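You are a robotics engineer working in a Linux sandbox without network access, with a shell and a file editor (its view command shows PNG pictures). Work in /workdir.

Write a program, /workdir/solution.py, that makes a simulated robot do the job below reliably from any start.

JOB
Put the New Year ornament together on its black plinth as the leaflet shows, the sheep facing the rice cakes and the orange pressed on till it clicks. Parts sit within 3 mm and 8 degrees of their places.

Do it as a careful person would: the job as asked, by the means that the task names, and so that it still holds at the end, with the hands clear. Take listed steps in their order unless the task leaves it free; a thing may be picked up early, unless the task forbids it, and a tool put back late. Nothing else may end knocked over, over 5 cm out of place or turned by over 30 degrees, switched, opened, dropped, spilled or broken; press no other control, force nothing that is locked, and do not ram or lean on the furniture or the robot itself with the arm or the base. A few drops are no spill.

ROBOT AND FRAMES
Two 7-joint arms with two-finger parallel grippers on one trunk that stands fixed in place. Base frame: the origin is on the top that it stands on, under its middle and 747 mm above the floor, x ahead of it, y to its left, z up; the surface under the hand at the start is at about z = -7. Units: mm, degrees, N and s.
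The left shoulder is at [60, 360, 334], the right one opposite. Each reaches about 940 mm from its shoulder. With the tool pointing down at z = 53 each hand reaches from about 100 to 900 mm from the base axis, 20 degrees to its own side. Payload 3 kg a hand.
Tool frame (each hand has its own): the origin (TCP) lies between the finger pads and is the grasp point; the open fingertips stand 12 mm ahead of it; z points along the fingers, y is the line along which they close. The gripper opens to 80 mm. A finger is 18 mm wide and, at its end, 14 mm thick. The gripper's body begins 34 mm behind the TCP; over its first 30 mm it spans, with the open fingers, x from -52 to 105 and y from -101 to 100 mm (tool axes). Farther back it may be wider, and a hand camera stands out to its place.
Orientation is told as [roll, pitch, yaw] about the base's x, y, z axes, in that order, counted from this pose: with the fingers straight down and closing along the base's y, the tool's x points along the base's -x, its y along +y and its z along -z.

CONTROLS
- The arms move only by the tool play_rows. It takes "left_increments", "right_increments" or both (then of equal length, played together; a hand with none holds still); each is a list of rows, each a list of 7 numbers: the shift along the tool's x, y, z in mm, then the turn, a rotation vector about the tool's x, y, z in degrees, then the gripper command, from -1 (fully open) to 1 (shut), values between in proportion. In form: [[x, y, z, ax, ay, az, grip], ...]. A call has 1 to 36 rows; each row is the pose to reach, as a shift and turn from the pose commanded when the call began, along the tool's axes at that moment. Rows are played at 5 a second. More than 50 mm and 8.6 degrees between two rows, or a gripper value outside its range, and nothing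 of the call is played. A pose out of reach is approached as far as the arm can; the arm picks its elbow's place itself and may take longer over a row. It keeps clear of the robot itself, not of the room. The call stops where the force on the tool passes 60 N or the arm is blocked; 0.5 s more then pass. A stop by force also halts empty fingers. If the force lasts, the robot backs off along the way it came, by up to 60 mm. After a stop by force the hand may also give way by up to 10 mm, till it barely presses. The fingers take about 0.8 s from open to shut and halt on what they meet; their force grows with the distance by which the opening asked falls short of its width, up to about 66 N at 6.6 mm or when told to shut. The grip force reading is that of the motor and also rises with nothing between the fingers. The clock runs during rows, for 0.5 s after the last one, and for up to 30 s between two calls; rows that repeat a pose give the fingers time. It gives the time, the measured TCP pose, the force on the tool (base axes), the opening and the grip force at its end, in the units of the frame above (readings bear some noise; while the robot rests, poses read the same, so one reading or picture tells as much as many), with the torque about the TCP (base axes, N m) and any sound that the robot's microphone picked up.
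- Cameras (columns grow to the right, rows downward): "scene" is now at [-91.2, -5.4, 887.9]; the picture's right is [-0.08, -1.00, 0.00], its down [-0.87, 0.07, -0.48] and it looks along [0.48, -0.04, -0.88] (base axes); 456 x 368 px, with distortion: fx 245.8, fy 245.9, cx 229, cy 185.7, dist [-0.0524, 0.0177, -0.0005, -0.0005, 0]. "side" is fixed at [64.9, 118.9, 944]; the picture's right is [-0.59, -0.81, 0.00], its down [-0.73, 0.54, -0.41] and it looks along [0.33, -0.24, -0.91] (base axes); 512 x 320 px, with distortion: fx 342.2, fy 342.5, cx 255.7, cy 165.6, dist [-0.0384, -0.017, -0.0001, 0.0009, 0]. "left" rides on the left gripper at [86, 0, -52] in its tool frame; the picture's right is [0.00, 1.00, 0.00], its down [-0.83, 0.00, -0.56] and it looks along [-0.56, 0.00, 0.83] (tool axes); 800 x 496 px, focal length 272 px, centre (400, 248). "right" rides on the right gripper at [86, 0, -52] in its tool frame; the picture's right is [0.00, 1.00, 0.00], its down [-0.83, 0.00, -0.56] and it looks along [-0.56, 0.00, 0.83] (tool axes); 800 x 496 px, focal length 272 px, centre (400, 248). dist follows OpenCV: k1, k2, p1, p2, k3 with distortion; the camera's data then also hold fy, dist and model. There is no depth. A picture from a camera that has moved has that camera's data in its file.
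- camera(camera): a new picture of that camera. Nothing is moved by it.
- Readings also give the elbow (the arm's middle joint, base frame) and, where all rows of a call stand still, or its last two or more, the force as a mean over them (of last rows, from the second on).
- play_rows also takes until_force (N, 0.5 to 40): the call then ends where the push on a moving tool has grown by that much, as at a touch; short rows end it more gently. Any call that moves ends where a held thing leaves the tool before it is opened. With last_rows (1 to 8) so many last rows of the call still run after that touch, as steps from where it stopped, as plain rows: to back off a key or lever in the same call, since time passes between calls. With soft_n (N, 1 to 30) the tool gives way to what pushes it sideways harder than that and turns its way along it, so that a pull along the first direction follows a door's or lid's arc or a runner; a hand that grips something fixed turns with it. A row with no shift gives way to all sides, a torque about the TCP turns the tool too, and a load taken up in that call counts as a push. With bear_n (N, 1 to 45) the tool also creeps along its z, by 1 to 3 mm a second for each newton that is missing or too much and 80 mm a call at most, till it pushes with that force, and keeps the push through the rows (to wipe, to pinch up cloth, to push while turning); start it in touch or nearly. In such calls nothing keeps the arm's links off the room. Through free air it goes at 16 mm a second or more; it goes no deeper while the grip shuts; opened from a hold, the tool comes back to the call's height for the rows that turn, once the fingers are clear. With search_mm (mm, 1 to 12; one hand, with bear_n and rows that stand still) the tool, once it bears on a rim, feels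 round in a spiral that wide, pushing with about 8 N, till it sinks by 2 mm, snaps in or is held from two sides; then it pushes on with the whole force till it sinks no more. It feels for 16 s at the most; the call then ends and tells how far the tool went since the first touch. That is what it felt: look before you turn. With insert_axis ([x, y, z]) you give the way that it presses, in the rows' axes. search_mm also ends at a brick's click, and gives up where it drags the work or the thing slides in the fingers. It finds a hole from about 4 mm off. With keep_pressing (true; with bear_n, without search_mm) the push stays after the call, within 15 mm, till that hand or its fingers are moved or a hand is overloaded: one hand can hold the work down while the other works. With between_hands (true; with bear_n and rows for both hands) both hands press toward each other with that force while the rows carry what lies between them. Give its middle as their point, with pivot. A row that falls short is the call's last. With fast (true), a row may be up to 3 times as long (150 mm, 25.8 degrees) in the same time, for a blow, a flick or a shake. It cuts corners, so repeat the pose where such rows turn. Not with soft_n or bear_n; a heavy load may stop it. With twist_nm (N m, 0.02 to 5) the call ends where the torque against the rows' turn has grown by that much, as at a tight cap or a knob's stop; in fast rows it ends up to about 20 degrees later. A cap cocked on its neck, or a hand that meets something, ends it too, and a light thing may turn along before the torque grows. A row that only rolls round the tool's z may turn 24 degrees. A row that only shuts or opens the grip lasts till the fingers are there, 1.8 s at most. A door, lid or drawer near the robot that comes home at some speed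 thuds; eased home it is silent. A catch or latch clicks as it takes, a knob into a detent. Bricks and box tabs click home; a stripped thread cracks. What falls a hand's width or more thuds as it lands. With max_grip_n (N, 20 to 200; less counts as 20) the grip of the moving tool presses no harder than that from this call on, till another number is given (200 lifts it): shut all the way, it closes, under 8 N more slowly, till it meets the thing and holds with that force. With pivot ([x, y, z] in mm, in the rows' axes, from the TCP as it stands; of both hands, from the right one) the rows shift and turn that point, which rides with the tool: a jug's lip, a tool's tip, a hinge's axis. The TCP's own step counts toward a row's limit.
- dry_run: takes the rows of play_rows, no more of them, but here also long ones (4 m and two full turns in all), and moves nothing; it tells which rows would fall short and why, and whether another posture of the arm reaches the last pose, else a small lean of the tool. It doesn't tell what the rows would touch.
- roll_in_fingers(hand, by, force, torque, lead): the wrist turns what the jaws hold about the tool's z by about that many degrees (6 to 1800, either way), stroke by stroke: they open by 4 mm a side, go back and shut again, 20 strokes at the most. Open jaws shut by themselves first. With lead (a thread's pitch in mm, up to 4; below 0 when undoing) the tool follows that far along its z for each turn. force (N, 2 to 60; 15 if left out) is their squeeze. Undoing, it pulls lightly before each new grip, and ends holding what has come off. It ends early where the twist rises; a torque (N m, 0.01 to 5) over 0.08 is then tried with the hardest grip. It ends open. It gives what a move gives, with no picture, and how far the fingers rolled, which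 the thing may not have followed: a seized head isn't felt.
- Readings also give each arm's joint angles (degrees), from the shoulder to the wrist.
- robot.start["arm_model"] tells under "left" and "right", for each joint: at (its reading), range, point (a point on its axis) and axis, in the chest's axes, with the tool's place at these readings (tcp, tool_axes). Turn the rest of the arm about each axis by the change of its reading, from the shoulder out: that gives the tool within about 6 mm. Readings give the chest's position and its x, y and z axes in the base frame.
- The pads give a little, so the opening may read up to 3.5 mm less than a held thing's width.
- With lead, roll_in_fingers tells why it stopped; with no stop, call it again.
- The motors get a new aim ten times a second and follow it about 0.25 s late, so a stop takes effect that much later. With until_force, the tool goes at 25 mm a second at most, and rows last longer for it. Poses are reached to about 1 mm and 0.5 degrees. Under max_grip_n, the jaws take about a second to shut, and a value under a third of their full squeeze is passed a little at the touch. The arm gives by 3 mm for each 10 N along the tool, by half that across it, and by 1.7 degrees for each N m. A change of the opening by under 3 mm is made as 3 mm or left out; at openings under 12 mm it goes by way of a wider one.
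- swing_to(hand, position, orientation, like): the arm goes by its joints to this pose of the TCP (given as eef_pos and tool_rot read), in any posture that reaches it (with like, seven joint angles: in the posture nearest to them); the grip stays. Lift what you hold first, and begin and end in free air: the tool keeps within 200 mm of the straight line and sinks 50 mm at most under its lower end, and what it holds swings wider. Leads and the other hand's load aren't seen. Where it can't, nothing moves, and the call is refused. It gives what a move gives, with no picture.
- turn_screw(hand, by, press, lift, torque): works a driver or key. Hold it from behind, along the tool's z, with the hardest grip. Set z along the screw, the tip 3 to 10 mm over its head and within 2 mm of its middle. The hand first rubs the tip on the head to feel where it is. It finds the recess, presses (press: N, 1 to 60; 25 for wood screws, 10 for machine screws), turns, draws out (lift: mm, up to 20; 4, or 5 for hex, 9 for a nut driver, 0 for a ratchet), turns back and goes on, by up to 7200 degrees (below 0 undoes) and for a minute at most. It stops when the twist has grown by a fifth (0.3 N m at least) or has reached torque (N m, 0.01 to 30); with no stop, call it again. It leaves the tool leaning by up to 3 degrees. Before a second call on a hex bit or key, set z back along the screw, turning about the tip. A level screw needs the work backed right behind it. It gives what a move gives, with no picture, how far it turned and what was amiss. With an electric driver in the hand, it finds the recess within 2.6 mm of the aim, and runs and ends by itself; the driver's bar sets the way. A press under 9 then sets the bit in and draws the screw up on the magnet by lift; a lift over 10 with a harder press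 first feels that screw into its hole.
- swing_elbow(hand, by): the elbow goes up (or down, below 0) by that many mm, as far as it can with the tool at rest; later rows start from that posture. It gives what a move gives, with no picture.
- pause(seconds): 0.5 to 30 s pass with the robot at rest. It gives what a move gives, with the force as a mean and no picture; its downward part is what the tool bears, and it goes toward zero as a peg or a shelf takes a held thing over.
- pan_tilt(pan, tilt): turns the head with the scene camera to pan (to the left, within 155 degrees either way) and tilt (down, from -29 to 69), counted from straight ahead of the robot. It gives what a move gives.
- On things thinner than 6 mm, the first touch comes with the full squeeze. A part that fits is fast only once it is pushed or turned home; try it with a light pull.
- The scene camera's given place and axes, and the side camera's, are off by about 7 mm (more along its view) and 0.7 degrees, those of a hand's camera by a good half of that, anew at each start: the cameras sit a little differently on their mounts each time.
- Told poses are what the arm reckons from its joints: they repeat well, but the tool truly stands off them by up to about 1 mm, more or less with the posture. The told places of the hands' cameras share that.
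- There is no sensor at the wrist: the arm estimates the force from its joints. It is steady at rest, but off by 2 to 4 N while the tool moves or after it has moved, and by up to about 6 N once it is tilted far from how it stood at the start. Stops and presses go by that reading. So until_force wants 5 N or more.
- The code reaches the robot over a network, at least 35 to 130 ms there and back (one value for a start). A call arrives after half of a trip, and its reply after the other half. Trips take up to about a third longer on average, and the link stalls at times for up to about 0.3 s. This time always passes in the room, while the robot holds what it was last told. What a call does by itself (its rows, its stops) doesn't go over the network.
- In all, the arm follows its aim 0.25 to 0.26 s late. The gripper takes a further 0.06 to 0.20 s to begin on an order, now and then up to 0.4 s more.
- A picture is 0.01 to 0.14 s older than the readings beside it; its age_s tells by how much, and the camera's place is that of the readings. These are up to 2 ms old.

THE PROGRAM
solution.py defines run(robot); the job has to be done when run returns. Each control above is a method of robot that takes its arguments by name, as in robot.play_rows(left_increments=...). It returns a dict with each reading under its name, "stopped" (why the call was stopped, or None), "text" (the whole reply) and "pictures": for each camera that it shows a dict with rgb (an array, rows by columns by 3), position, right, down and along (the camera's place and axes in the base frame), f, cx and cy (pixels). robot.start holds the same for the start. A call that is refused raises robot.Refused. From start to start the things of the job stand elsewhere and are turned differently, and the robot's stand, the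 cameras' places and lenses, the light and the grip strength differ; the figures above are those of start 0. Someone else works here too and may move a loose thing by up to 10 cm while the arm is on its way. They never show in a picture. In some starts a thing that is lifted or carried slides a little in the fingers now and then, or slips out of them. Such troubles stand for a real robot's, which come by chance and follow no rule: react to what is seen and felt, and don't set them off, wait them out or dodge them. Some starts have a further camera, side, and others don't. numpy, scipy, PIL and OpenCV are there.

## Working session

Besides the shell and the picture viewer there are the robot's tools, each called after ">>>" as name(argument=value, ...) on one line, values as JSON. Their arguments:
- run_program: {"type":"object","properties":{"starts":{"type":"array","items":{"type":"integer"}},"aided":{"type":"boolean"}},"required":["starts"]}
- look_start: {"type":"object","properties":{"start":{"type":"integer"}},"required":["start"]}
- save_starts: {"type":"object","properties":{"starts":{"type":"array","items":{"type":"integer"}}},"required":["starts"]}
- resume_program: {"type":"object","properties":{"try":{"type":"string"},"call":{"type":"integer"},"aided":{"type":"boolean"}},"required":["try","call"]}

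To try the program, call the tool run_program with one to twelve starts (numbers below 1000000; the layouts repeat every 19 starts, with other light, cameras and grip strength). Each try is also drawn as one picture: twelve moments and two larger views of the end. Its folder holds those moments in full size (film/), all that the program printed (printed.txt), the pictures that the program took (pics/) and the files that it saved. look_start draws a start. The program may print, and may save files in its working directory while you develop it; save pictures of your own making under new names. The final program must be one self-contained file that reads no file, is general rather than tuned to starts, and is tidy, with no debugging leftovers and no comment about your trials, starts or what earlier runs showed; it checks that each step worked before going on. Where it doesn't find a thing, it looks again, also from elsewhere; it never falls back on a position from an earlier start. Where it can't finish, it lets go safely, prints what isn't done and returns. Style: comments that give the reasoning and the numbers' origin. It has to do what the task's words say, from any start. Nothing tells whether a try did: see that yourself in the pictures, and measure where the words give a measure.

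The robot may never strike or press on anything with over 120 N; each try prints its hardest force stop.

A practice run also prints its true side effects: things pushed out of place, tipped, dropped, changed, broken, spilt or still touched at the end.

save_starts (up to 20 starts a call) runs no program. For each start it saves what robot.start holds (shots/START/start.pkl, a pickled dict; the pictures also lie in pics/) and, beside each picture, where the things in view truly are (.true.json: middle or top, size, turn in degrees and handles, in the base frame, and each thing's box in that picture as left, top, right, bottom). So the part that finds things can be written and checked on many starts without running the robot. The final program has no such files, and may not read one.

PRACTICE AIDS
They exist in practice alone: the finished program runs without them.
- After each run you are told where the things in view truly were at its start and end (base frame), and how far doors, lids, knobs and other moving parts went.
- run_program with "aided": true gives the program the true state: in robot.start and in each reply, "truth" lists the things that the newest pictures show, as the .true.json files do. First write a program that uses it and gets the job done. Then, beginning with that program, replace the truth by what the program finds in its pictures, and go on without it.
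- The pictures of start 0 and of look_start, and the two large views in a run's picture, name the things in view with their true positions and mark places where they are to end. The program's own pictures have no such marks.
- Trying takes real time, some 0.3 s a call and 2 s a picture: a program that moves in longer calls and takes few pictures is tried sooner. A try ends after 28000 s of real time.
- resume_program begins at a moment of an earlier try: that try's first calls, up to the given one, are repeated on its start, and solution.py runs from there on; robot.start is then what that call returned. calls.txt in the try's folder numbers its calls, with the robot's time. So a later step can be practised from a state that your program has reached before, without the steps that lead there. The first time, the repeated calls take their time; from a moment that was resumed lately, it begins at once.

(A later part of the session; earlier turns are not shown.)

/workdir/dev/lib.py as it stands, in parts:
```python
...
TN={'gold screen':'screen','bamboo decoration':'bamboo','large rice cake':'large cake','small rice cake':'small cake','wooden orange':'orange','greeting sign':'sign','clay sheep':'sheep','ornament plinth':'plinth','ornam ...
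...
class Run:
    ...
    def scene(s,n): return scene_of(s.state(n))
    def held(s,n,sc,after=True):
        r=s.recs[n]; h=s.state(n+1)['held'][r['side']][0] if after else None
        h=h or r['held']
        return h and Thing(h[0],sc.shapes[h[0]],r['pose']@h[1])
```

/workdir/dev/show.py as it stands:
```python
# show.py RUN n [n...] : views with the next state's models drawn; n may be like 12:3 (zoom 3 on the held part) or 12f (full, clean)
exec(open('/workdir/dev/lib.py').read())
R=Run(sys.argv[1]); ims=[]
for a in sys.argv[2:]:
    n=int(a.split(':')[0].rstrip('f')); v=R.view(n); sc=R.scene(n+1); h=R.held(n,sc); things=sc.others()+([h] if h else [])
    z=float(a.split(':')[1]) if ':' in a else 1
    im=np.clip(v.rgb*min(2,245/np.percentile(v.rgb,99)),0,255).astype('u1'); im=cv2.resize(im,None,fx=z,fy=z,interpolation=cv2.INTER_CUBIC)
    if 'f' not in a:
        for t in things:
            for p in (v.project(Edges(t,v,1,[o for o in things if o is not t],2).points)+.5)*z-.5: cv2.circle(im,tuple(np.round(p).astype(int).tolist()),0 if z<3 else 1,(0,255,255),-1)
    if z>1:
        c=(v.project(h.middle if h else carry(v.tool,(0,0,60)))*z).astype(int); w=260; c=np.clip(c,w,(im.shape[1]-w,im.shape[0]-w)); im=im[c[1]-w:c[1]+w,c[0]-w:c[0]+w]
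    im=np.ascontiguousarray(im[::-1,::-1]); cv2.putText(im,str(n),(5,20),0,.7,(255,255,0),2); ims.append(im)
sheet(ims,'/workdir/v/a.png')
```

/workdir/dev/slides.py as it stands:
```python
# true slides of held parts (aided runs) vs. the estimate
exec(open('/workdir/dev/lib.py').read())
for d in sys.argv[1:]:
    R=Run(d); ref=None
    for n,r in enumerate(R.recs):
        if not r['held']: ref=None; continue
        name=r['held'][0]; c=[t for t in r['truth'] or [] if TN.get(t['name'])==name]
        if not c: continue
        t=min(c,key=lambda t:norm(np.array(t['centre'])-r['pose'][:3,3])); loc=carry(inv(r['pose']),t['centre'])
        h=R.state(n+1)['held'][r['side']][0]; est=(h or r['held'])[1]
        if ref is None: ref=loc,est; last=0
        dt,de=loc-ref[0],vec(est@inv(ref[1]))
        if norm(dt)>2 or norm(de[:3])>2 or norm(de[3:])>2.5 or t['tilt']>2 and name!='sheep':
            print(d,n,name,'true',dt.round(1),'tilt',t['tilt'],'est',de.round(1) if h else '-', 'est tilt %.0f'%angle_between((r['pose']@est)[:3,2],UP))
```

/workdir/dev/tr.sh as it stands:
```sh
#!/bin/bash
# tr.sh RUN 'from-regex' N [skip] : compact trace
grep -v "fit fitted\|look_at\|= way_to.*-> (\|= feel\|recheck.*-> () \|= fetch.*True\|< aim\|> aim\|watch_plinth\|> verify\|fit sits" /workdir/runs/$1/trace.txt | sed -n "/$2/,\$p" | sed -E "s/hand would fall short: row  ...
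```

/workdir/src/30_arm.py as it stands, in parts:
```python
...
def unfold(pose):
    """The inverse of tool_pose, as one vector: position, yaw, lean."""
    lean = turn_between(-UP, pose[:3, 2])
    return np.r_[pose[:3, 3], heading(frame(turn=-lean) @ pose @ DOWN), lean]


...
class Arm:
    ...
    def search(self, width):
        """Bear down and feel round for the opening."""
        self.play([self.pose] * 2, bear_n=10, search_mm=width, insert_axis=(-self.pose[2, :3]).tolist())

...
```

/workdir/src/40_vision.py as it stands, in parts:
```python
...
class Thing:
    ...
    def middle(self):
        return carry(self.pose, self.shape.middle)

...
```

>>> run_program(starts=[1,2,7,9], aided=true)

```text
start 1: the program ran to its end; ended at 1415 s after 965 calls; force stops 0; side effects: none; picture: runs/013_start1/film.png
truly, at the start (base frame, mm): ornament plinth middle [216.0, 79.0, 49.0], turned 108.0 degrees; large rice cake middle [253.0, 262.0, 15.0], turned -80.0 degrees; small rice cake middle [308.0, -136.0, 13.0], turned -84.0 degrees; gold screen middle [428.0, -187.0, 60.0], turned -84.0 degrees; bamboo decoration middle [292.0, 417.0, 37.0], turned 134.0 degrees; bamboo decoration middle [536.0, -224.0, 13.0], turned -90.0 degrees; greeting sign middle [345.0, 278.0, 35.0], turned -80.0 degrees; clay sheep middle [374.0, -139.0, 23.0], turned 100.0 degrees; wooden orange middle [305.0, 134.0, 11.0], turned 82.0 degrees; ornament leaflet middle [553.0, 99.0, 130.0], turned -82.0 degrees; rice cake board middle [289.0, 309.0, 9.0], turned -80.0 degrees; blue t-shirt middle [368.0, 582.0, 9.0], its own corners (two of the hem, then the upper outer ends) [[482.0, 627.0, 9.0], [494.0, 561.0, 6.0], [409.0, 516.0, 7.0], [386.0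, 659.0, 9.0]], the middle of its top edge [490.0, 606.0, 5.0], 27% lying open; gold screen board middle [362.0, -174.0, 9.0], turned -84.0 degrees; yuzu soap middle [563.0, 622.0, 9.0], turned -80.0 degrees
truly, at the end (base frame, mm): ornament plinth middle [216.0, 81.0, 49.0], turned 108.0 degrees; large rice cake middle [228.0, 85.0, 60.0], turned -64.0 degrees; small rice cake middle [228.0, 85.0, 81.0], turned 80.0 degrees; gold screen middle [166.0, 64.0, 74.0], turned 108.0 degrees; bamboo decoration middle [218.0, -5.0, 57.0], turned 109.0 degrees; bamboo decoration middle [166.0, 151.0, 57.0], turned 107.0 degrees; greeting sign middle [278.0, 20.0, 49.0], turned 109.0 degrees; clay sheep middle [231.0, 163.0, 37.0], turned 108.0 degrees; wooden orange middle [228.0, 84.0, 103.0], turned -38.0 degrees
orange: there is no place to set the orange down
orange: the sheep has been moved
orange: the orange is not where it was
The ornament is together.

start 2: the program ran to its end; ended at 533 s after 410 calls; force stops 0; side effects: none; picture: runs/013_start2/film.png
truly, at the start (base frame, mm): ornament plinth middle [288.0, -88.0, 44.0], turned 165.0 degrees; large rice cake middle [312.0, 132.0, 10.0], turned -105.0 degrees; small rice cake middle [262.0, -328.0, 8.0], turned -77.0 degrees; gold screen middle [385.0, -365.0, 55.0], turned -77.0 degrees; bamboo decoration middle [259.0, 258.0, 33.0], turned 109.0 degrees; bamboo decoration middle [453.0, -492.0, 9.0], turned -169.0 degrees; greeting sign middle [402.0, 108.0, 30.0], turned -105.0 degrees; clay sheep middle [292.0, -253.0, 13.0], turned 52.0 degrees; wooden orange middle [342.0, 45.0, 5.0], turned 48.0 degrees; ornament leaflet middle [571.0, -104.0, 126.0], turned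 -93.0 degrees; rice cake board middle [365.0, 158.0, 5.0], turned -105.0 degrees; blue t-shirt middle [504.0, 406.0, 4.0], its own corners (two of the hem, then the upper outer ends) [[625.0, 423.0, 5.0], [622.0, 357.0, 2.0], [529.0, 332.0, 3.0], [540.0, 477.0, 5.0]], the middle of its top edge [628.0, 401.0, 1.0], 27% lying open; gold screen board middle [319.0, -360.0, 5.0], turned -77.0 degrees; yuzu soap middle [703.0, 400.0, 5.0], turned -93.0 degrees
truly, at the end (base frame, mm): ornament plinth middle [294.0, -85.0, 44.0], turned 168.0 degrees; large rice cake middle [296.0, -73.0, 55.0], turned -9.0 degrees; small rice cake middle [296.0, -73.0, 76.0], turned -11.0 degrees; gold screen middle [282.0, -136.0, 69.0], turned 168.0 degrees; bamboo decoration middle [368.0, -127.0, 52.0], turned 169.0 degrees; bamboo decoration middle [209.0, -92.0, 52.0], turned 146.0 degrees; greeting sign middle [377.0, -63.0, 44.0], turned 168.0 degrees; clay sheep middle [230.0, -30.0, 32.0], turned 167.0 degrees; wooden orange middle [296.0, -73.0, 97.0], turned 50.0 degrees
The ornament is together.

start 7: the program ran to its end; ended at 525 s after 415 calls; force stops 0; side effects: none; picture: runs/013_start7/film.png
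truly, at the start (base frame, mm): 
truly, at the end (base frame, mm): ornament plinth middle [278.0, -16.0, 45.0], turned 173.0 degrees; large rice cake middle [269.0, 157.0, 11.0], turned -95.0 degrees; small rice cake middle [322.0, -306.0, 9.0], turned -102.0 degrees; gold screen middle [239.0, -157.0, -3.0], turned 57.0 degrees; bamboo decoration middle [331.0, 258.0, 39.0], turned 36.0 degrees; bamboo decoration middle [390.0, -198.0, 33.0], turned -123.0 degrees; greeting sign middle [361.0, 150.0, 31.0], turned -95.0 degrees; clay sheep middle [380.0, -332.0, 19.0], turned 26.0 degrees; wooden orange middle [205.0, 243.0, 6.0], turned -31.0 degrees
screen: the screen slipped out of the fingers
screen: the sheep is not where it was
screen: the screen is not where it was
Stopped: the screen could not be put in its place
Not in place: screen, bamboo, bamboo, large cake, small cake, orange, sign, sheep

start 9: the program ran to its end; ended at 574 s after 405 calls; force stops 0; side effects: none; picture: runs/013_start9/film.png
truly, at the start (base frame, mm): ornament plinth middle [251.0, -52.0, 47.0], turned 103.0 degrees; large rice cake middle [281.0, 172.0, 13.0], turned -90.0 degrees; small rice cake middle [264.0, -238.0, 12.0], turned -95.0 degrees; gold screen middle [370.0, -312.0, 59.0], turned -95.0 degrees; bamboo decoration middle [345.0, 248.0, 42.0], turned -8.0 degrees; bamboo decoration middle [236.0, -386.0, 36.0], turned -136.0 degrees; greeting sign middle [374.0, 172.0, 34.0], turned -90.0 degrees; clay sheep middle [333.0, -251.0, 22.0], turned -133.0 degrees; wooden orange middle [402.0, 251.0, 14.0], turned 45.0 degrees; ornament leaflet middle [544.0, -40.0, 129.0], turned -90.0 degrees; yuzu soap middle [652.0, 470.0, 9.0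], turned -90.0 degrees; blue t-shirt middle [453.0, 466.0, 7.0], its own corners (two of the hem, then the upper outer ends) [[573.0, 489.0, 8.0], [572.0, 422.0, 5.0], [481.0, 393.0, 6.0], [485.0, 538.0, 8.0]], the middle of its top edge [577.0, 467.0, 4.0], 27% lying open; rice cake board middle [325.0, 211.0, 8.0], turned -90.0 degrees; gold screen board middle [309.0, -286.0, 8.0], turned -95.0 degrees
truly, at the end (base frame, mm): ornament plinth middle [251.0, -52.0, 47.0], turned 103.0 degrees; large rice cake middle [262.0, -50.0, 59.0], turned -93.0 degrees; small rice cake middle [262.0, -49.0, 79.0], turned 48.0 degrees; gold screen middle [199.0, -64.0, 72.0], turned 103.0 degrees; bamboo decoration middle [244.0, -137.0, 55.0], turned 105.0 degrees; bamboo decoration middle [207.0, 22.0, 55.0], turned 101.0 degrees; greeting sign middle [307.0, -118.0, 47.0], turned 103.0 degrees; clay sheep middle [271.0, 29.0, 36.0], turned 103.0 degrees; wooden orange middle [262.0, -49.0, 101.0], turned -44.0 degrees
The ornament is together.
```

```bash
cd /workdir; ls runs | tail -5; W=230 dev/tr.sh 013_start7 'do screen' 50; export OMP_NUM_THREADS=1 OPENBLAS_NUM_THREADS=1; python dev/slides.py 013_start7
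```

```text
012_start8
013_start1
013_start2
013_start7
013_start9
 76 37 > do screen
 80 37 > take screen[ 417.3 -390.6 -0.9 -0.1 0.3 -102.2] Pick(right [ -5 -30 0 137 0 73 97.] grip[ 0 0 97.2 0 0 0 0 ] w5.8)
 83 38 settle screen (view19) 0.77 [ 0.31 0.11 0.06 0.08 -0.04 -0.07]
 85 38 settle screen (view19, view20) 0.69 [-0.02 0.36 0.14 0.21 0 -0.05]
 87 38 play r 9 [ 0.4 0.2 25.2 -0.1 -0.1 0.1 0.5] uf8.0 | pos [417.8, -390.6, 96.4] F [1.4, 0.9, 0.5] gap 19.5 0.0 | 
 88 38 play r 2 [ 0 0 0 0 0 0 1.] {} | pos [417.8, -390.6, 96.4] F [1.4, 0.9, 0.8] gap 5.7 21.4 | 
 90 38 = watch_held right view21 -> 0.47 [ -0.29 -0.07 112.1 0 -0.21 -0.27 0 ]
 90 38 > insert right screen
 94 38 play r 15 [ -75.4 131.7 -0.3 0 -0.1 -118.1 1 ] {} | pos [311.8, -157.7, 219.5] F [1.2, 1.2, -0.2] gap 0.0 14.9 | the held thing left the tool; the commanded p 
 95 38 play r 2 [ 0 0 0 0 0 0 0.6] {} | pos [311.7, -157.8, 219.5] F [0.8, 0.8, 0.0] gap 15.9 0.1 | 
 95 38 ! bring the screen slipped out of the fingers
 95 38 ! insert the screen slipped out of the fingers
 95 38 > look_round
 104 41 = find screen map -> (0.41, screen[ 285.6 -187.1 -3 50 -92.2 -93.1]) 
 104 41 = fetch screen[ 285.6 -187.1 -3 50 -92.2 -93.1] ((0, [270.9 -67.9 13.7 -7.3 0 0 0 ])) -> False 
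 109 42 > take sheep[ 327.2 -210.8 -5.6 -0.2 0.2 22.1] Pick(left [ 68 -30 0 137 0 73 -90.] grip[ 1.9 0 22.4 180 0 -15 0 ] w21.2)
 113 42 settle sheep (view26) 0.04 [ 3.5 -1.94 0.01 0 0 0.86]
 113 42 ! take the sheep is not where it was
 113 42 ! fetch the sheep is not where it was
 113 42 > look_round
 124 46 = find sheep map -> (0.46, sheep[ 386.3 -134.5 -5.2 0 -0.1 26.2]) 
 124 46 = fetch screen[ 285.6 -187.1 -3 50 -92.2 -93.1] ((0, [270.9 -67.9 13.7 -7.3 0 0 0 ])) -> False 
 129 47 > take sheep[ 386.3 -134.5 -5.2 0 -0.1 26.2] Pick(right [ 34 -30 0 137 0 73 8.] grip[ 1.9 0 22.4 0 0 15 0 ] w21.2)
 133 47 settle sheep (view31) 0.49 [-0.02 0.37 0.11 0.02 0.01 0.01]
 135 47 settle sheep (view31, view32) 0.47 [-0.1 0.34 0.3 0.02 0.03 0.14]
 137 47 play r 9 [ 0.2 0.2 25.4 -0.1 0.1 -0.2 0.1] uf8.0 | pos [387.2, -132.8, 17.4] F [0.3, -0.5, 0.5] gap 34.8 0.0 | 
 138 47 play r 2 [0 0 0 0 0 0 1.] {} | pos [387.4, -132.9, 17.3] F [0.7, -0.6, 0.3] gap 21.3 21.1 | 
 140 48 = watch_held right view33 -> 0.41 [ 1.69 -0.08 22.02 0.17 -0.22 15.74 0 ]
 140 48 > put_down right [270.9 -67.9 13.7 -7.3 0 0 0 ] [18]
 145 48 = bring right [18] -> [ 383 -330.5 0.5 -153.8 0 0 0 ] 
 146 48 = watch_held right view35 -> 0.47 [ 1.87 -0.06 21.95 0.09 -0.04 15.89 0 ]
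 149 48 > lower right [ 383 -330.5 0.5 -153.8 0 0 0 ] 17.50 4
 150 48 play r 12 [-5.7 1 21.6 -0.1 0 0.1 1 ] uf8.0 | pos [383.9, -329.6, 22.9] F [1.4, -0.8, 1.1] gap 21.3 21.4 | TOUCH 
 150 48 < lower -> True 
 151 48 play r 2 [0 0 0 0 0 0 0.2] {} | pos [383.9, -329.6, 22.9] F [1.5, -0.5, 1.0] gap 32.4 0.0 | 
 152 48 = fetch screen[ 285.6 -187.1 -3 50 -92.2 -93.1] ((0, [270.9 -67.9 13.7 -7.3 0 0 0 ])) -> False 
 152 48 > search_table 3
 181 55 = find screen map -> (0.43, screen[ 285.5 -187.3 -2.7 50.3 -92.6 -93 ]) 
 181 55 = fetch screen[ 285.5 -187.3 -2.7 50.3 -92.6 -93 ] ((0, [270.9 -67.9 13.7 -7.3 0 0 0 ])) -> False 
 181 55 > search_table 4
 187 55 = way_to left [507.2 180 203.4 0 0 34 0 ] -> None 
 213 56 > take screen[ 418.6 -385.6 0.4 0 0.4 -102.5] Pick(right [ -4 -30 0 137 0 73 -82.] grip[ 0 0 97.2 180 0 0 0 ] w5.8)
 216 56 settle screen (view53) 0.28 [-1.18 -0.04 0 -0.05 0 0.28]
 216 56 ! take the screen is not where it was
 216 56 ! fetch the screen is not where it was
 216 56 > look_round
 226 59 = find screen map -> (0.41, screen[ 285.5 -187.4 -3.1 50.5 -92.4 -93.2]) 
 226 59 = fetch screen[ 285.5 -187.4 -3.1 50.5 -92.4 -93.2] ((0, [270.9 -67.9 13.7 -7.3 0 0 0 ])) -> False 
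 226 59 > search_table 6
 256 66 = find screen map -> (0.42, screen[ 285.4 -187.2 -3.1 49.7 -91.9 -93.8]) 
```

View /workdir/runs/013_start7/film.png

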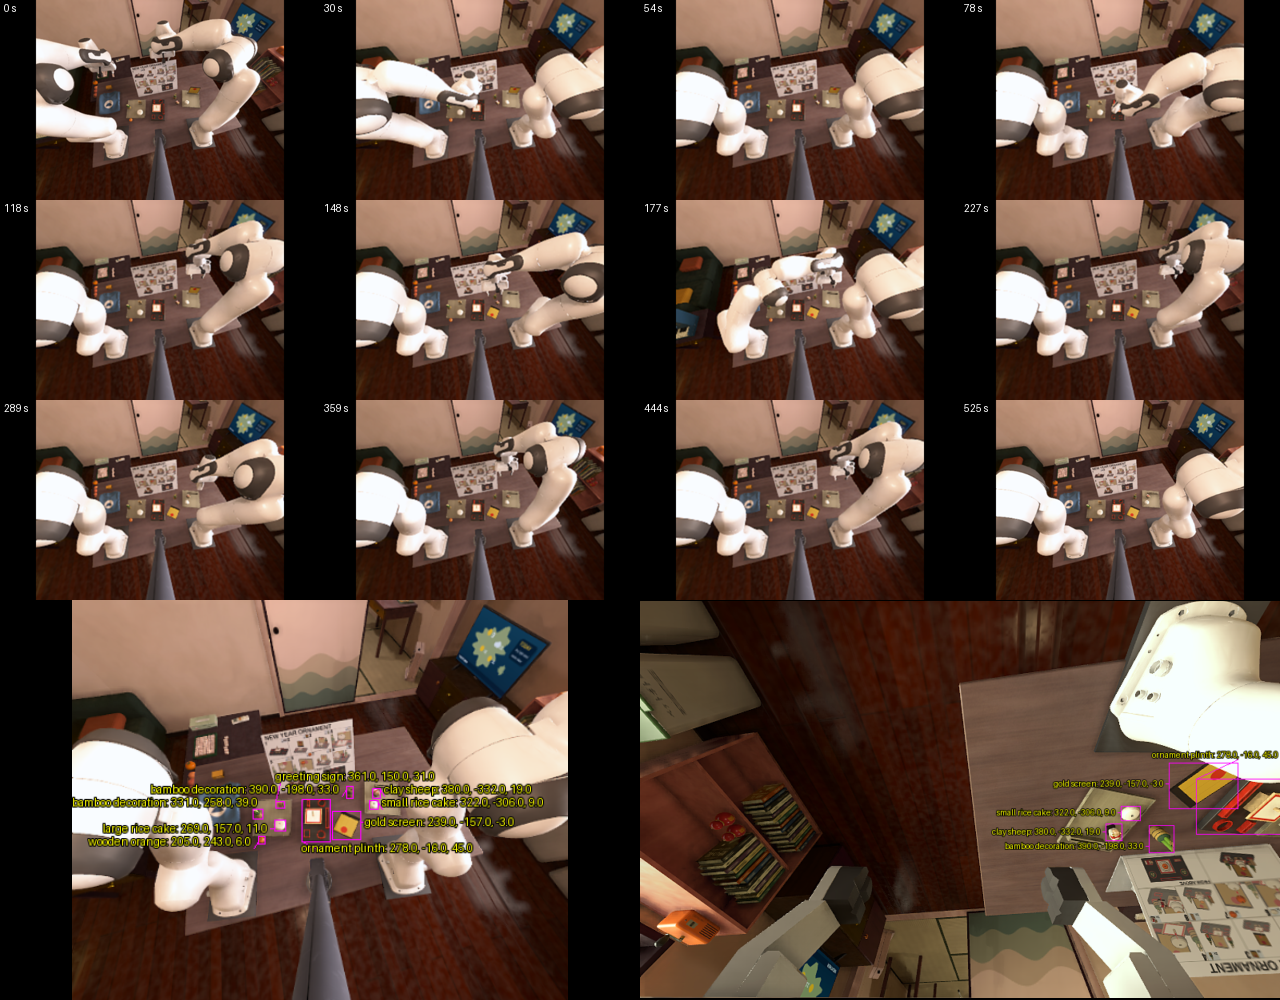

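```bash
cd /workdir; W=190 dev/tr.sh 013_start2 'do bamboo' 300 | grep -n "do \|take\|watch_held\|sits\|search\|MISS\|lower\|uf18\|put_down" | sed -n '1,75p' | cut -d: -f2-; export OMP_NUM_THREADS=1 OPENBLAS_NUM_THREADS=1; cat > dev/truthlog.py <<'EOF'
# true pose of things by name along a run: truthlog.py RUN name
exec(open('/workdir/dev/lib.py').read())
R=Run(sys.argv[1]); last=None
for n,r in enumerate(R.recs):
    c=sorted([(tuple(t['centre']),t['yaw'],t['tilt']) for t in r['truth'] or [] if TN.get(t['name'])==sys.argv[2]])
    new=[x for x in c if x not in (last or [])]
    if new: print(n,r['call'],*new,end=' | ')
    last=(last or [])+new
EOF
python dev/truthlog.py 013_start2 plinth; echo; python dev/truthlog.py 013_start2 bamboo
```

```text
 152 47 > do bamboo
 156 48 > take bamboo[258.7 258.5 -6.4 0.3 -0.1 110 ] Pick(right [ 69 -30 0 137 0 73 79.] grip[ 0.6 -1.8 55.7 -120 13 -7.5 0 ] w19.0)
 167 49 = watch_held right view40 -> 0.58 [ 0.27 -2.25 56.77 -119.14 12.7 -8.17 0 ]
 173 50 = watch_held right view42 -> 0.58 [ 0.58 -2.27 56.75 -118.93 12.78 -8.32 0 ]
 175 50 = watch_held right view43 -> 0.62 [ 0.2 -2.28 56.73 -119.04 12.8 -8.11 0 ]
 178 51 > lower right [ 362.4 -131 13.4 -12.5 0 0 0 ] 8.80 3
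 179 51 < lower -> True 
 182 51 = sits bamboo view44 -> True 
 182 51 > do bamboo
 187 52 > take bamboo[ 445.7 -452.9 10.3 36.3 -115.5 120.4] Pick(right [ -5 -30 -30 137 0 73 -132.] grip[ 1.8 -6 54.3 -60 52 30 0 ] w19.0)
 198 53 = watch_held right view48 -> 0.64 [ 2.85 -6.98 55.01 -59.11 49.63 33.38 0 ]
 204 54 = watch_held right view50 -> 0.23 [ 3.03 -7.52 55.13 -59.58 49.56 33.39 0 ]
 208 55 = watch_held right view51 -> 0.24 [ 3.06 -7.5 55.01 -59.74 49.72 33.48 0 ]
 211 55 > lower right [204.1 -95.6 13.2 -12.6 0 0 0 ] 8.80 3
 213 55 = watch_held right view52 -> 0.05 [ 2.89 -7.2 54.93 -58.91 49.74 33.44 0 ]
 214 55 play r 4 [-6 0.4 3.5 0 0 0 1 ] uf18 | pos [201.0, -83.1, 69.8] F [1.1, -0.3, -2.3] gap 8.0 38.0 | TOUCH 
 214 55 < lower -> True 
 217 56 = sits bamboo view53 -> True 
 217 56 > do large cake
 223 59 > take large cake[312.8 131.3 -0.6 -0.1 -0.1 -50.2] Pick(left [ 43 -30 0 137 0 73 -7.] grip[ 2.8 0 21.4 0 0 15 0 ] w54.7)
 234 59 = watch_held left view57 -> 0.73 [ 3.45 0.06 21.62 0.07 0.07 15.19 0 ]
 240 59 = watch_held left view59 -> 0.66 [ 3.77 0.38 21.63 -0.03 0.08 14.85 0 ]
 244 60 = watch_held left view60 -> 0.62 [ 3.49 0.03 21.63 -0.02 -0.01 14.78 0 ]
 247 60 > lower left [ 293.7 -77.3 44.5 -132.7 0 0 0 ] 50.85 3
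 248 60 < lower -> True 
 251 60 = sits large cake view61 -> False 
 257 60 = sits large cake view62 -> True 
 257 60 > do small cake
 262 63 > take small cake[ 261.9 -328.5 -0.4 -0.2 0 -16.2] Pick(right [-22 -30 30 137 0 73 18.] grip[ 4.5 0 16.6 0 0 30 0 ] w43.0)
 273 64 = watch_held right view66 -> 0.37 [ 4.76 -0.12 16.7 0.21 0.1 30.08 0 ]
 279 64 = watch_held right view68 -> 0.69 [ 4.98 0.24 16.85 -0.01 0.06 30.13 0 ]
 283 64 = watch_held right view69 -> 0.70 [ 5.41 -0.15 17.08 0.08 0 30.15 0 ]
 286 64 > lower right [ 293.5 -76.8 67 -132.6 0 0 0 ] 28.36 3
 287 64 < lower -> True 
 290 65 = sits small cake view70 -> False 
 295 65 = sits small cake view71 -> True 
 295 65 > do orange
 300 65 > take orange[ 342.6 45.1 -5.7 0.1 0.4 -109 ] Pick(left [ 48 -30 0 137 0 73 -61.] grip[ 0 0 14.7 0 0 0 0 ] w29.3)
 311 66 = watch_held left view75 -> 0.32 [-0.62 0.2 14.73 -0.02 0.05 -0.04 0 ]
 317 67 = watch_held left view77 -> 0.16 [-0.7 0.05 14.48 0 -0.02 0.06 0 ]
 321 67 = watch_held left view78 -> 0.25 [-0.53 0.02 14.81 0 0.05 -0.13 0 ]
 324 67 > lower left [293.4 -77.4 85.4 77.3 0 0 0 ] 9.78 3
 326 68 play l 3 [ 0 0 5 0 0 0 1.] uf18 | pos [293.8, -77.3, 101.9] F [-1.6, 3.4, 13.9] gap 27.6 38.1 | 
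 326 68 < lower -> True 
 330 68 = sits orange view79 -> True 
 330 68 > do sign
 334 68 > take sign[ 402.4 107.2 -1.3 0 0.2 -105 ] Pick(left [ 31 -30 0 137 0 73 -74.] grip[ -1.8 0 58.6 0 0 -15 0 ] w5.9)
 345 68 = watch_held left view83 -> 0.76 [ -0.95 0.01 59.19 -0.04 0.05 -15.59 0 ]
 351 69 = watch_held left view85 -> 0.85 [ -0.47 0.32 59.47 -0.31 -0.07 -15.5 0 ]
 355 69 = watch_held left view86 -> 0.87 [ -0.45 0.02 59.35 -0.08 0.03 -15.47 0 ]
 358 69 > lower left [373.4 -67.2 12.6 -12.8 0 0 0 ] 11.73 3
 359 69 < lower -> True 
 362 69 = sits sign view87 -> True 
 362 69 > do sheep
 367 70 > take sheep[ 294.7 -250.8 -6.2 -0.2 0.3 52 ] Pick(left [ 69 -30 0 137 0 73 -59.] grip[ 2 0 33.5 180 0 0 0 ] w21.4)
 378 72 = watch_held left view91 -> 0.35 [ 3.11 -0.5 33.58 179.53 -0.21 0.02 0 ]
 384 72 = watch_held left view93 -> 0.37 [ 2.86 -0.2 39.38 -179.86 -0.03 0.3 0 ]
 388 73 = watch_held left view94 -> 0.36 [ 3.26 -0.01 39.52 179.81 -0.07 0.55 0 ]
 391 73 > lower left [224.6 -34.2 15.3 -12.5 165 -36.7 0 ] 6.85 3
 393 74 = watch_held left view95 -> 0.36 [ 3.21 -0.26 39.26 179.95 -0.18 0.55 0 ]
 394 74 play l 2 [ 0 0 0 0 0 0 1.] {'bear_n': 10, 'search_mm': 3} | pos [225.2, -24.3, 50.6] F [4.4, 1.4, 7.3] gap 20.6 38.0 | ['the left tool went since the first touch: [1.6, 2.0, -7.1]']
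 394 74 < lower -> True 
 397 75 = sits sheep view96 -> True 
 407 75 = sits screen view97 -> True 
 407 76 = sits bamboo view97 -> True 
 407 76 = sits bamboo view97 -> True 
 407 76 = sits sign view97 -> True 
 407 76 = sits sheep view97 -> True 
0 8 ((288.0, -88.0, 44.0), 165.0, 0) | 31 133 ((289.0, -89.0, 44.0), 168.0, 0) | 36 152 ((289.0, -89.0, 44.0), 167.0, 0) | 52 213 ((290.0, -89.0, 44.0), 167.0, 0) | 53 217 ((291.0, -89.0, 44.0), 167.0, 0) | 61 251 ((291.0, -88.0, 44.0), 167.0, 0) | 87 362 ((290.0, -88.0, 44.0), 167.0, 0) | 96 397 ((294.0, -85.0, 44.0), 168.0, 0) | 
0 8 ((259.0, 258.0, 33.0), 109.0, 0) ((453.0, -492.0, 9.0), -169.0, 90) | 40 167 ((258.0, 258.0, 62.0), 111.0, 1) | 41 171 ((361.0, -131.0, 175.0), 169.0, 1) | 42 173 ((362.0, -132.0, 86.0), 169.0, 1) | 43 175 ((362.0, -131.0, 67.0), 169.0, 0) | 44 182 ((363.0, -131.0, 52.0), 169.0, 0) | 48 198 ((453.0, -490.0, 38.0), -167.0, 90) | 49 202 ((205.0, -96.0, 207.0), 165.0, 3) | 50 204 ((205.0, -97.0, 81.0), 165.0, 2) | 51 208 ((204.0, -96.0, 63.0), 165.0, 3) | 52 213 ((207.0, -100.0, 54.0), 149.0, 8) | 53 217 ((206.0, -96.0, 52.0), 146.0, 0) ((364.0, -131.0, 52.0), 169.0, 0) | 61 251 ((206.0, -95.0, 52.0), 146.0, 0) | 96 397 ((209.0, -92.0, 52.0), 146.0, 0) ((368.0, -127.0, 52.0), 169.0, 0) | 
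```

```bash
cd /workdir; W=210 dev/tr.sh 013_start2 'do screen' 36;  W=210 dev/tr.sh 013_start2 'take bamboo. 445' 16; export OMP_NUM_THREADS=1 OPENBLAS_NUM_THREADS=1; python dev/show.py 013_start2 48f 51f 52f 53f
```

```text
 72 41 > do screen
 76 42 > take screen[ 385.4 -365.5 -0.9 -0.2 0.1 -77.1] Pick(right [ 23 -30 -30 137 0 73 76.] grip[ 0 0 97.8 0 0 0 0 ] w5.9)
 79 42 settle screen (view18) 0.79 [ 0.27 -0.08 -0.09 0.07 0.02 -0.06]
 81 42 settle screen (view18, view19) 0.68 [ 0.3 -0.02 -0.11 0.07 0.01 -0.11]
 83 42 play r 9 [ 0.3 -0.2 25.3 -0.2 0.2 0 0.5] uf8.0 | pos [385.8, -365.8, 97.1] F [-0.4, 1.1, 0.9] gap 19.6 0.1 | 
 84 42 play r 2 [ 0 0 0 0 0 0 1.] {} | pos [385.8, -365.6, 97.1] F [0.2, 0.4, 0.7] gap 5.9 38.4 | 
 86 42 = watch_held right view20 -> 0.54 [ 0.09 -0.22 98.03 -0.1 -0.11 0.3 0 ]
 86 42 > insert right screen
 86 42 = bring right ((0, [ 274.3 -139.4 13.3 -15.1 0 0 0 ])) -> None 
 86 42 > put_down right [ 274.3 -139.4 13.3 -15.1 0 0 0 ]
 91 42 = bring right ((0, [ 385.3 -365.6 0.7 95.9 -29.4 177.2 0 ]), (0, [ 385.3 -365.6 0.7 -84.1 -29.4 177.2 0 ])) -> [ 385.3 -365.6 0.7 95.9 -29.4 177.2 0 ] 
 92 42 = watch_held right view22 -> 0.48 [-0.09 -0.2 97.94 0.15 -0.08 0.21 0 ]
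 95 42 > lower right [ 385.3 -365.6 0.7 95.9 -29.4 177.2 0 ] 17.60 4
 96 42 play r 12 [-0.2 -1.1 23.6 0 -0.3 0 1 ] uf8.0 | pos [384.1, -366.1, 97.2] F [0.1, 1.0, -0.4] gap 5.9 38.3 | TOUCH 
 96 42 < lower -> True 
 97 42 play r 2 [ 0 0 0 0 0 0 0.6] {} | pos [384.1, -366.1, 97.1] F [0.0, 0.9, -0.1] gap 16.8 0.0 | 
 102 42 > take screen[ 385.3 -365.6 0.7 0.3 -0.3 -77.1] Pick(right [ -1 -30 0 137 0 73 -104.] grip[ 0 0 97.8 180 0 0 0 ] w5.9)
 105 43 settle screen (view24) 0.47 [ 0.55 3.91 -0.1 0.03 -0.03 -0.05]
 107 43 settle screen (view24, view25) 0.49 [ 0.52 3.8 -0.15 0 -0.02 0.02]
 109 43 play r 9 [0 -0.2 25.5 0 -0.1 0 0.5] uf8.0 | pos [388.2, -365.6, 98.2] F [-0.1, 0.6, 0.7] gap 19.9 0.1 | 
 110 43 play r 2 [0 0 0 0 0 0 1.] {} | pos [388.0, -365.6, 98.3] F [-2.3, 0.8, 2.6] gap 5.9 38.0 | 
 112 43 = watch_held right view26 -> 0.67 [ 0.12 -0.06 98.17 -179.91 0.28 0.07 0 ]
 112 43 > insert right screen
 117 44 = bring right ((0, [ 274.3 -139.4 13.3 -15.1 0 0 0 ])) -> [ 274.3 -139.4 13.3 -15.1 0 0 0 ] 
 118 44 = watch_held right view28 -> 0.59 [ 0.06 0.09 98.45 -179.92 0.12 0.26 0 ]
 122 44 = watch_held right view29 -> 0.59 [ -0.11 0 98.42 -179.85 0.17 0.22 0 ]
 125 44 > lower right [ 274.3 -139.1 13 -15.1 0 0 0 ] 11.73 3
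 126 44 play r 9 [-0.1 0.2 16.5 -0.1 0 0 1 ] uf8.0 | pos [274.7, -138.7, 123.3] F [-1.3, -0.2, 0.2] gap 5.9 38.2 | TOUCH 
 127 44 = watch_held right view30 -> 0.54 [ -0.12 -0.09 98.35 -179.85 0.07 0.26 0 ]
 128 44 play r 2 [0 0 0 0 0 0 1.] {'bear_n': 10, 'search_mm': 3} | pos [275.1, -138.8, 116.9] F [1.3, 1.8, 4.8] gap 5.9 38.1 | ['the right tool went since the first touch: [0.7, -0.3, -6.2]']
 129 44 play r 5 [ 0.2 0 8.6 0 0 0 1 ] uf18 | pos [275.3, -138.7, 116.7] F [-0.9, 2.2, 0.8] gap 5.9 37.8 | TOUCH 
 129 44 < lower -> False 
 134 44 = bring right ((0, [ 274.3 -139.1 13 -15.1 0 0 0 ])) -> [ 274.3 -139.1 13 -15.1 0 0 0 ] 
 135 45 = watch_held right view32 -> 0.59 [ 0.8 -0.16 98.79 179.99 0.08 -7.11 0 ]
 140 46 = bring right ((0, [ 276.3 -140 13.3 -13.3 0 0 0 ])) -> [ 276.3 -140 13.3 -13.3 0 0 0 ] 
 141 46 = watch_held right view34 -> 0.62 [ 0.96 0.17 98.84 -179.95 0.07 -6.8 0 ]
 187 52 > take bamboo[ 445.7 -452.9 10.3 36.3 -115.5 120.4] Pick(right [ -5 -30 -30 137 0 73 -132.] grip[ 1.8 -6 54.3 -60 52 30 0 ] w19.0)
 191 52 settle bamboo (view46) 0.61 [-0.3 1.11 2.99 0.84 0.2 -8.7 ]
 193 52 settle bamboo (view46, view47) 0.63 [-0.26 1.12 1.97 0.47 -0.16 -8.98]
 195 53 play r 9 [ 0.1 -0.1 24.7 0.2 0.1 0.3 0.2] uf8.0 | pos [459.0, -507.8, 16.0] F [-1.2, 1.9, 0.4] gap 32.5 0.2 | 
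 196 53 play r 2 [ 0 0 0 0 0 0 1.] {} | pos [459.2, -508.0, 16.0] F [-1.1, 2.0, 3.6] gap 16.8 38.0 | 
 198 53 = watch_held right view48 -> 0.64 [ 2.85 -6.98 55.01 -59.11 49.63 33.38 0 ]
 198 53 > insert right bamboo
 203 53 = bring right ((0, [203.9 -96 13 -12.5 0 0 0 ])) -> [203.9 -96 13 -12.5 0 0 0 ] 
 204 54 = watch_held right view50 -> 0.23 [ 3.03 -7.52 55.13 -59.58 49.56 33.39 0 ]
 208 55 = watch_held right view51 -> 0.24 [ 3.06 -7.5 55.01 -59.74 49.72 33.48 0 ]
 211 55 > lower right [204.1 -95.6 13.2 -12.6 0 0 0 ] 8.80 3
 212 55 play r 7 [-11.6 0.9 6.5 0.2 0 -0.1 1 ] uf8.0 | pos [201.0, -86.5, 72.1] F [-0.5, -0.1, -2.0] gap 8.0 37.9 | TOUCH 
 213 55 = watch_held right view52 -> 0.05 [ 2.89 -7.2 54.93 -58.91 49.74 33.44 0 ]
 214 55 play r 4 [-6 0.4 3.5 0 0 0 1 ] uf18 | pos [201.0, -83.1, 69.8] F [1.1, -0.3, -2.3] gap 8.0 38.0 | TOUCH 
 214 55 < lower -> True 
 215 55 play r 2 [0 0 0 0 0 0 0.5] {} | pos [201.1, -83.1, 69.8] F [2.7, -1.1, -2.6] gap 18.9 0.0 | 
```

View /workdir/v/a.png

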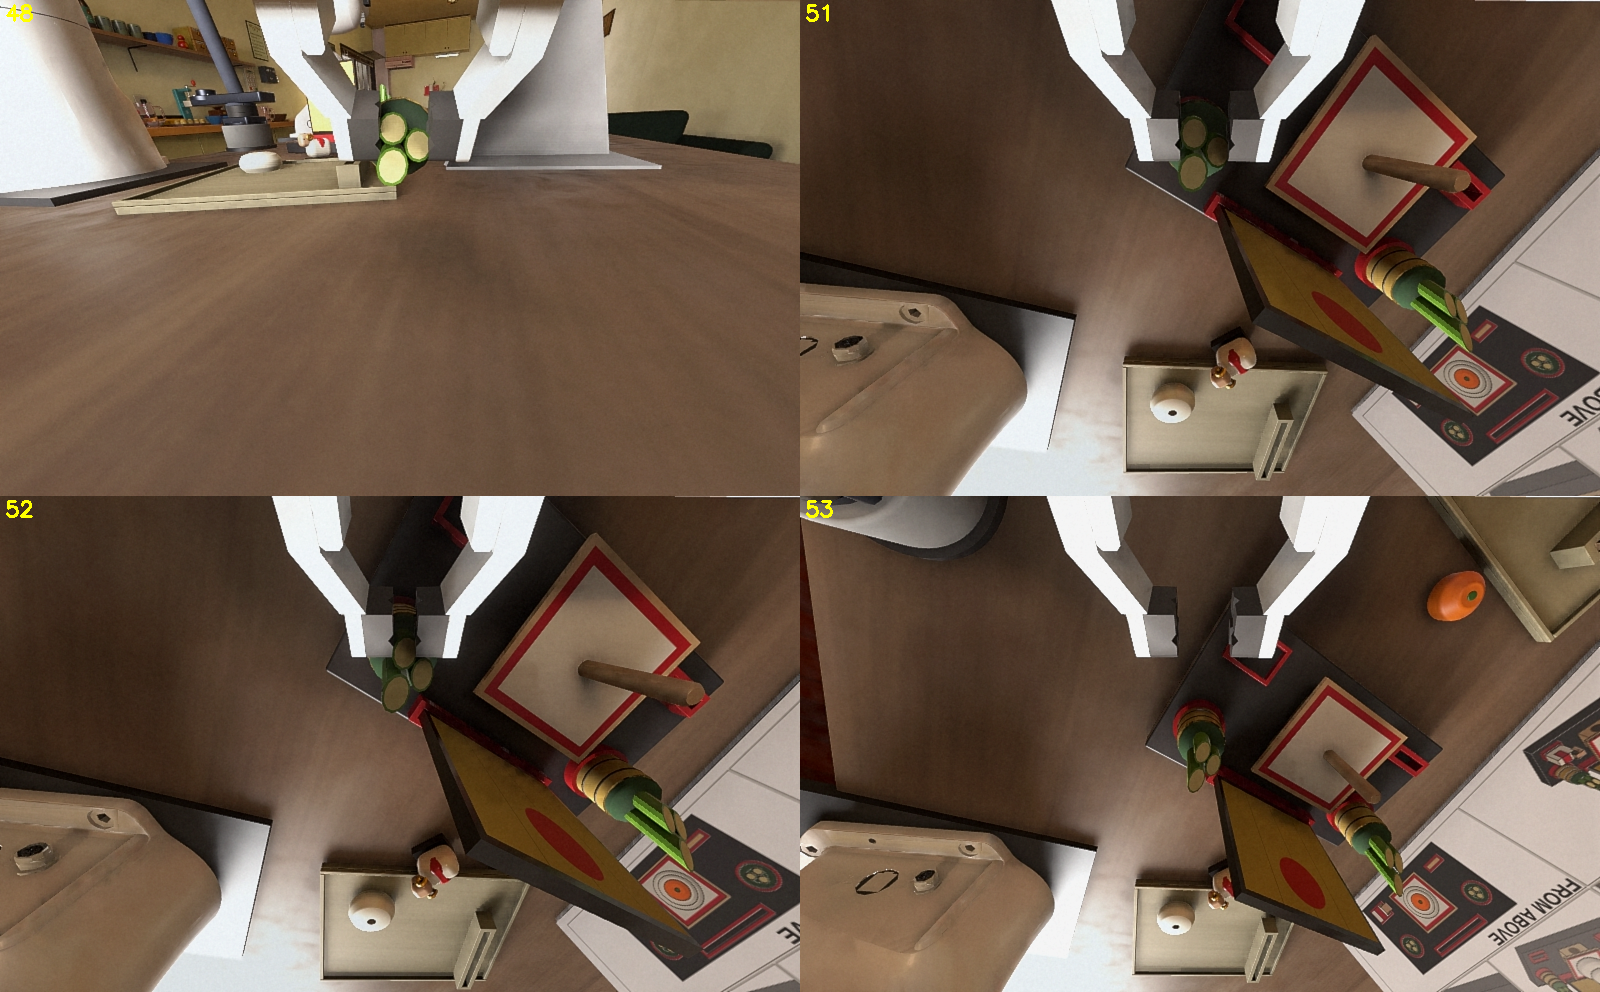

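```bash
cd /workdir; export OMP_NUM_THREADS=1 OPENBLAS_NUM_THREADS=1; cat > /tmp/a.py <<'EOF'
exec(open('/workdir/dev/lib.py').read())
R=Run('013_start2')
for n in [26,28,29,30,31,32,34,35,50,51,52]:
    r=R.recs[n]; t=[t for t in r['truth'] if TN.get(t['name'])==r['held'][0]][0]; sc=R.scene(n); h=R.held(n,sc)
    print(n,r['call'],unfold(r['pose']).round(1),t['centre'],t['yaw'],t['tilt'],h.middle.round(1))
print(t)
EOF
python /tmp/a.py; grep -n "^  8[56] \|^ 12[2-9] " runs/013_start2/trace.txt | grep -v "fit fitted" | cut -c1-220;  python dev/show.py 013_start2 29:3 30:3
```

```text
26 112 [ 388.3 -365.6  128.1  103.    -0.    -0.4    0. ] [388.0, -365.0, 85.0] -77.0 0 [ 388.4 -365.6   86.2]
28 118 [ 274.7 -139.3  148.9  -14.9   -0.3   -0.2    0. ] [276.0, -140.0, 106.0] 165.0 0 [ 274.8 -139.3  106.7]
29 122 [ 274.1 -139.1  128.9  -14.9   -0.3   -0.1    0. ] [275.0, -140.0, 86.0] 165.0 0 [ 274.  -139.2   86.7]
30 127 [ 274.7 -138.7  123.3  -14.9   -0.3   -0.1    0. ] [276.0, -139.0, 80.0] 165.0 0 [ 274.5 -138.9   81.2]
31 133 [ 274.9 -139.1  206.2  -14.9   -0.4   -0.1    0. ] [281.0, -141.0, 164.0] 165.0 7 [ 274.7 -139.4  164.1]
32 135 [ 274.4 -138.8  147.4  -14.9    0.    -0.6    0. ] [281.0, -140.0, 106.0] 165.0 7 [ 280.7 -140.4  105.3]
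34 141 [ 275.4 -139.4  149.5  -13.4    1.7    6.8   -0. ] [276.0, -140.0, 107.0] 167.0 1 [ 276.3 -139.3  106.9]
35 145 [ 276.3 -139.4  129.   -12.6    1.1    6.9   -0. ] [277.0, -140.0, 87.0] 167.0 1 [ 277.1 -139.6   86.4]
50 204 [203.3 -88.6 100.3 108.2 -56.2 -21.7   0. ] [363.0, -131.0, 52.0] 169.0 0 [204.5 -96.8  84.6]
51 208 [202.3 -88.1  82.2 107.6 -55.6 -21.7   0. ] [363.0, -131.0, 52.0] 169.0 0 [203.6 -96.   66.5]
52 213 [201.  -86.5  72.1 108.1 -55.5 -21.9   0. ] [363.0, -131.0, 52.0] 169.0 0 [202.3 -94.4  56.4]
{'name': 'bamboo decoration', 'centre': [363.0, -131.0, 52.0], 'size': [31.0, 31.0, 79.0], 'yaw': 169.0, 'tilt': 0, 'foot_top_z': [13.0, 92.0]}
65:  86   42      = watch_held right view20 -> 0.54 [ 0.09 -0.22 98.03 -0.1  -0.11  0.3   0.  ]
66:  86   42    = fetch screen[ 385.4 -365.5   -0.9   -0.2    0.1  -77.1] ((0, [ 274.3 -139.4   13.3  -15.1    0.     0.     0. ])) -> True 
67:  86   42    > insert right screen
68:  86   42      = bring right ((0, [ 274.3 -139.4   13.3  -15.1    0.     0.     0. ])) -> None 
69:  86   42      > put_down right [ 274.3 -139.4   13.3  -15.1    0.     0.     0. ]
102: 122   44        = watch_held right view29 -> 0.59 [  -0.11   -0.     98.42 -179.85    0.17    0.22   -0.  ]
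103: 122   44        = watch_plinth view29 screen -> 0.64 plinth[288.1 -88.1  -6.6   0.    0.  164.9]
104: 125   44      < aim -> [ 274.3 -139.1   13.   -15.1    0.     0.     0. ] 
105: 125   44      > lower right [ 274.3 -139.1   13.   -15.1    0.     0.     0. ] 11.73 3
106: 126   44        play r 9 [-0.1  0.2 16.5 -0.1 -0.   0.   1. ] {'until_force': 8.0} | pos [274.7, -138.7, 123.3] F [-1.3, -0.2, 0.2] gap 5.9 38.2 | the force on the tool changed by as much as w 
107: 126   44        = feel [ 274.5 -139.1  108.4  -14.9   -0.2   -0.2    0. ] -> 14.91 
110: 127   44        = watch_held right view30 -> 0.54 [  -0.12   -0.09   98.35 -179.85    0.07    0.26   -0.  ]
111: 128   44        play r 2 [-0. -0.  0.  0. -0. -0.  1.] {'bear_n': 10, 'search_mm': 3} | pos [275.1, -138.8, 116.9] F [1.3, 1.8, 4.8] gap 5.9 38.1 |  ['the right tool went since the first touch: [0.7, -0.3, -6.2]']
112: 129   44        play r 5 [ 0.2  0.   8.6 -0.  -0.  -0.   1. ] {'until_force': 18} | pos [275.3, -138.7, 116.7] F [-0.9, 2.2, 0.8] gap 5.9 37.8 | the force on the tool changed by as much as w 
113: 129   44        = feel [ 275.1 -138.8  108.3  -11.9   -0.5   -1.4    0. ] 18 -> 8.40 
114: 129   44      < lower -> False 
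```

View /workdir/v/a.png

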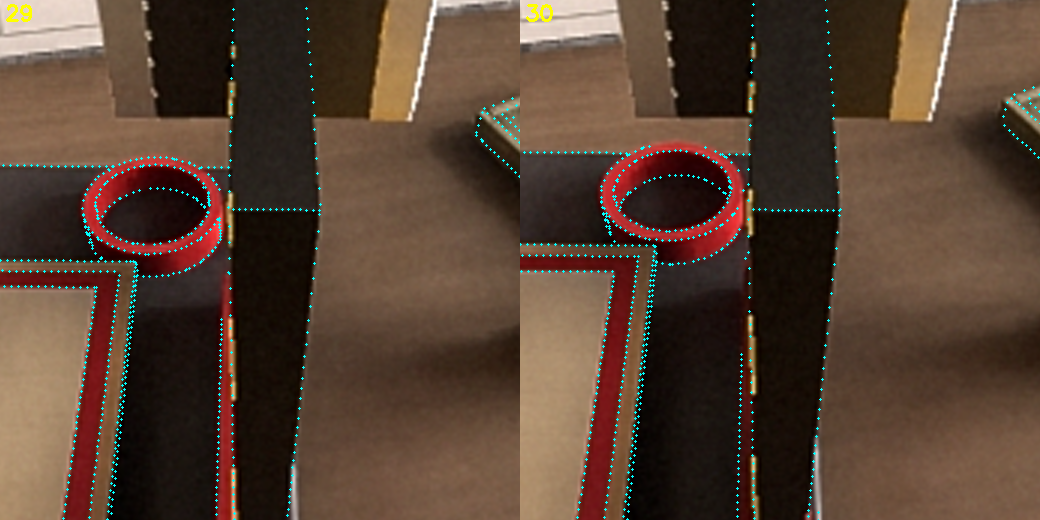

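```bash
cd /workdir; cat > dev/stats.py <<'EOF'
# per-step summary of runs: S=search(shift) R=rub X=lower failed P=put_down !=trouble v=sits false
import sys,re
for d in sys.argv[1:]:
    out=[]
    for l in open(f'/workdir/runs/{d}/trace.txt'):
        if m:=re.search(r'> do (\w+)',l): out.append('| '+m[1][:3])
        elif 'search_mm' in l: m=re.search(r'first touch: (\[.*?\])',l); out.append('S'+(m[1].replace(' ','') if m else '?'))
        elif "'until_force': 18" in l: out.append('R')
        elif '< lower -> False' in l: out.append('X')
        elif '> put_down' in l: out.append('P')
        elif '= bring' in l and '-> None' in l: out.append('b0')
        elif '> look_round' in l: out.append('!')
        elif '> search_table' in l: out.append('T')
        elif '> press_from' in l: out.append('ABOVE')
        elif '= sits' in l and 'False' in l: out.append('v')
        elif 'MISS' in l: out.append('MISS')
        elif '> inspect' in l: out.append('| insp')
    print(d,' '.join(out),l.split()[:2])
EOF
python dev/stats.py 011_start3 011_start6 $(cd runs; ls -d 012* 013*)
```

```text
011_start3 | scr | bam | bam | lar | sma R v | ora | sig | she P | insp ['392', '90']
011_start6 | scr | bam | bam | lar | sma | ora ! S[2.8,1.0,-11.0] | sig ! | she | insp ['368', '86']
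012_start10 | scr | bam S[-1.0,0.7,-0.6] X b0 P | bam | lar | sma | ora S[-1.3,0.3,-8.8] | sig ! | she ! P R | insp v ['427', '171']
012_start4 | scr | bam | bam P | lar | sma ! | ora | sig | she | insp ['384', '112']
012_start5 | scr | bam | bam | lar | sma | ora | sig | she | insp ['335', '72']
012_start8 | scr | bam | bam | lar | sma | ora | sig | she P | insp ['367', '138']
013_start1 | scr | bam | bam P | lar | sma | ora S[0.6,-2.5,-0.5] X S[0.3,0.8,-0.2] X S[5.3,-2.7,-0.3] X MISS S[0.5,6.1,-0.2] X P b0 ! S[0.3,-2.8,-1.0] X MISS S[5.1,-2.0,-1.0] X MISS P S[-0.1,-2.5,-0.3] X MISS S[0.5,-1.3,-0.3] X S[5.3,-0.9,-0.4] X P ! S[1.6,-2.7,-0.8] X MISS S[-5.2,0.2,-2.4] X MISS S[5.6,2.0,-0.7] X P S[1.6,-2.5,-0.1] X MISS S[0.8,0.7,-0.1] X MISS S[5.5,-1.2,-0.1] X S[5.9,1.0,-0.2] X P MISS S[1.5,-2.2,-0.2] X MISS S[1.1,-0.5,-0.2] X MISS S[5.0,-1.9,-0.2] X MISS S[0.6,6.1,-0.3] X P MISS ! P P v | sig | she | insp ['962', '183']
013_start2 | scr b0 P S[0.7,-0.3,-6.2] R X | bam | bam R | lar v | sma v | ora R | sig | she S[1.6,2.0,-7.1] | insp ['407', '76']
013_start7 | scr ! ! P T T ! T T T T MISS T T ['412', '98']
013_start9 | scr | bam | bam P | lar | sma | ora | sig | she b0 P | insp ['402', '127']
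```

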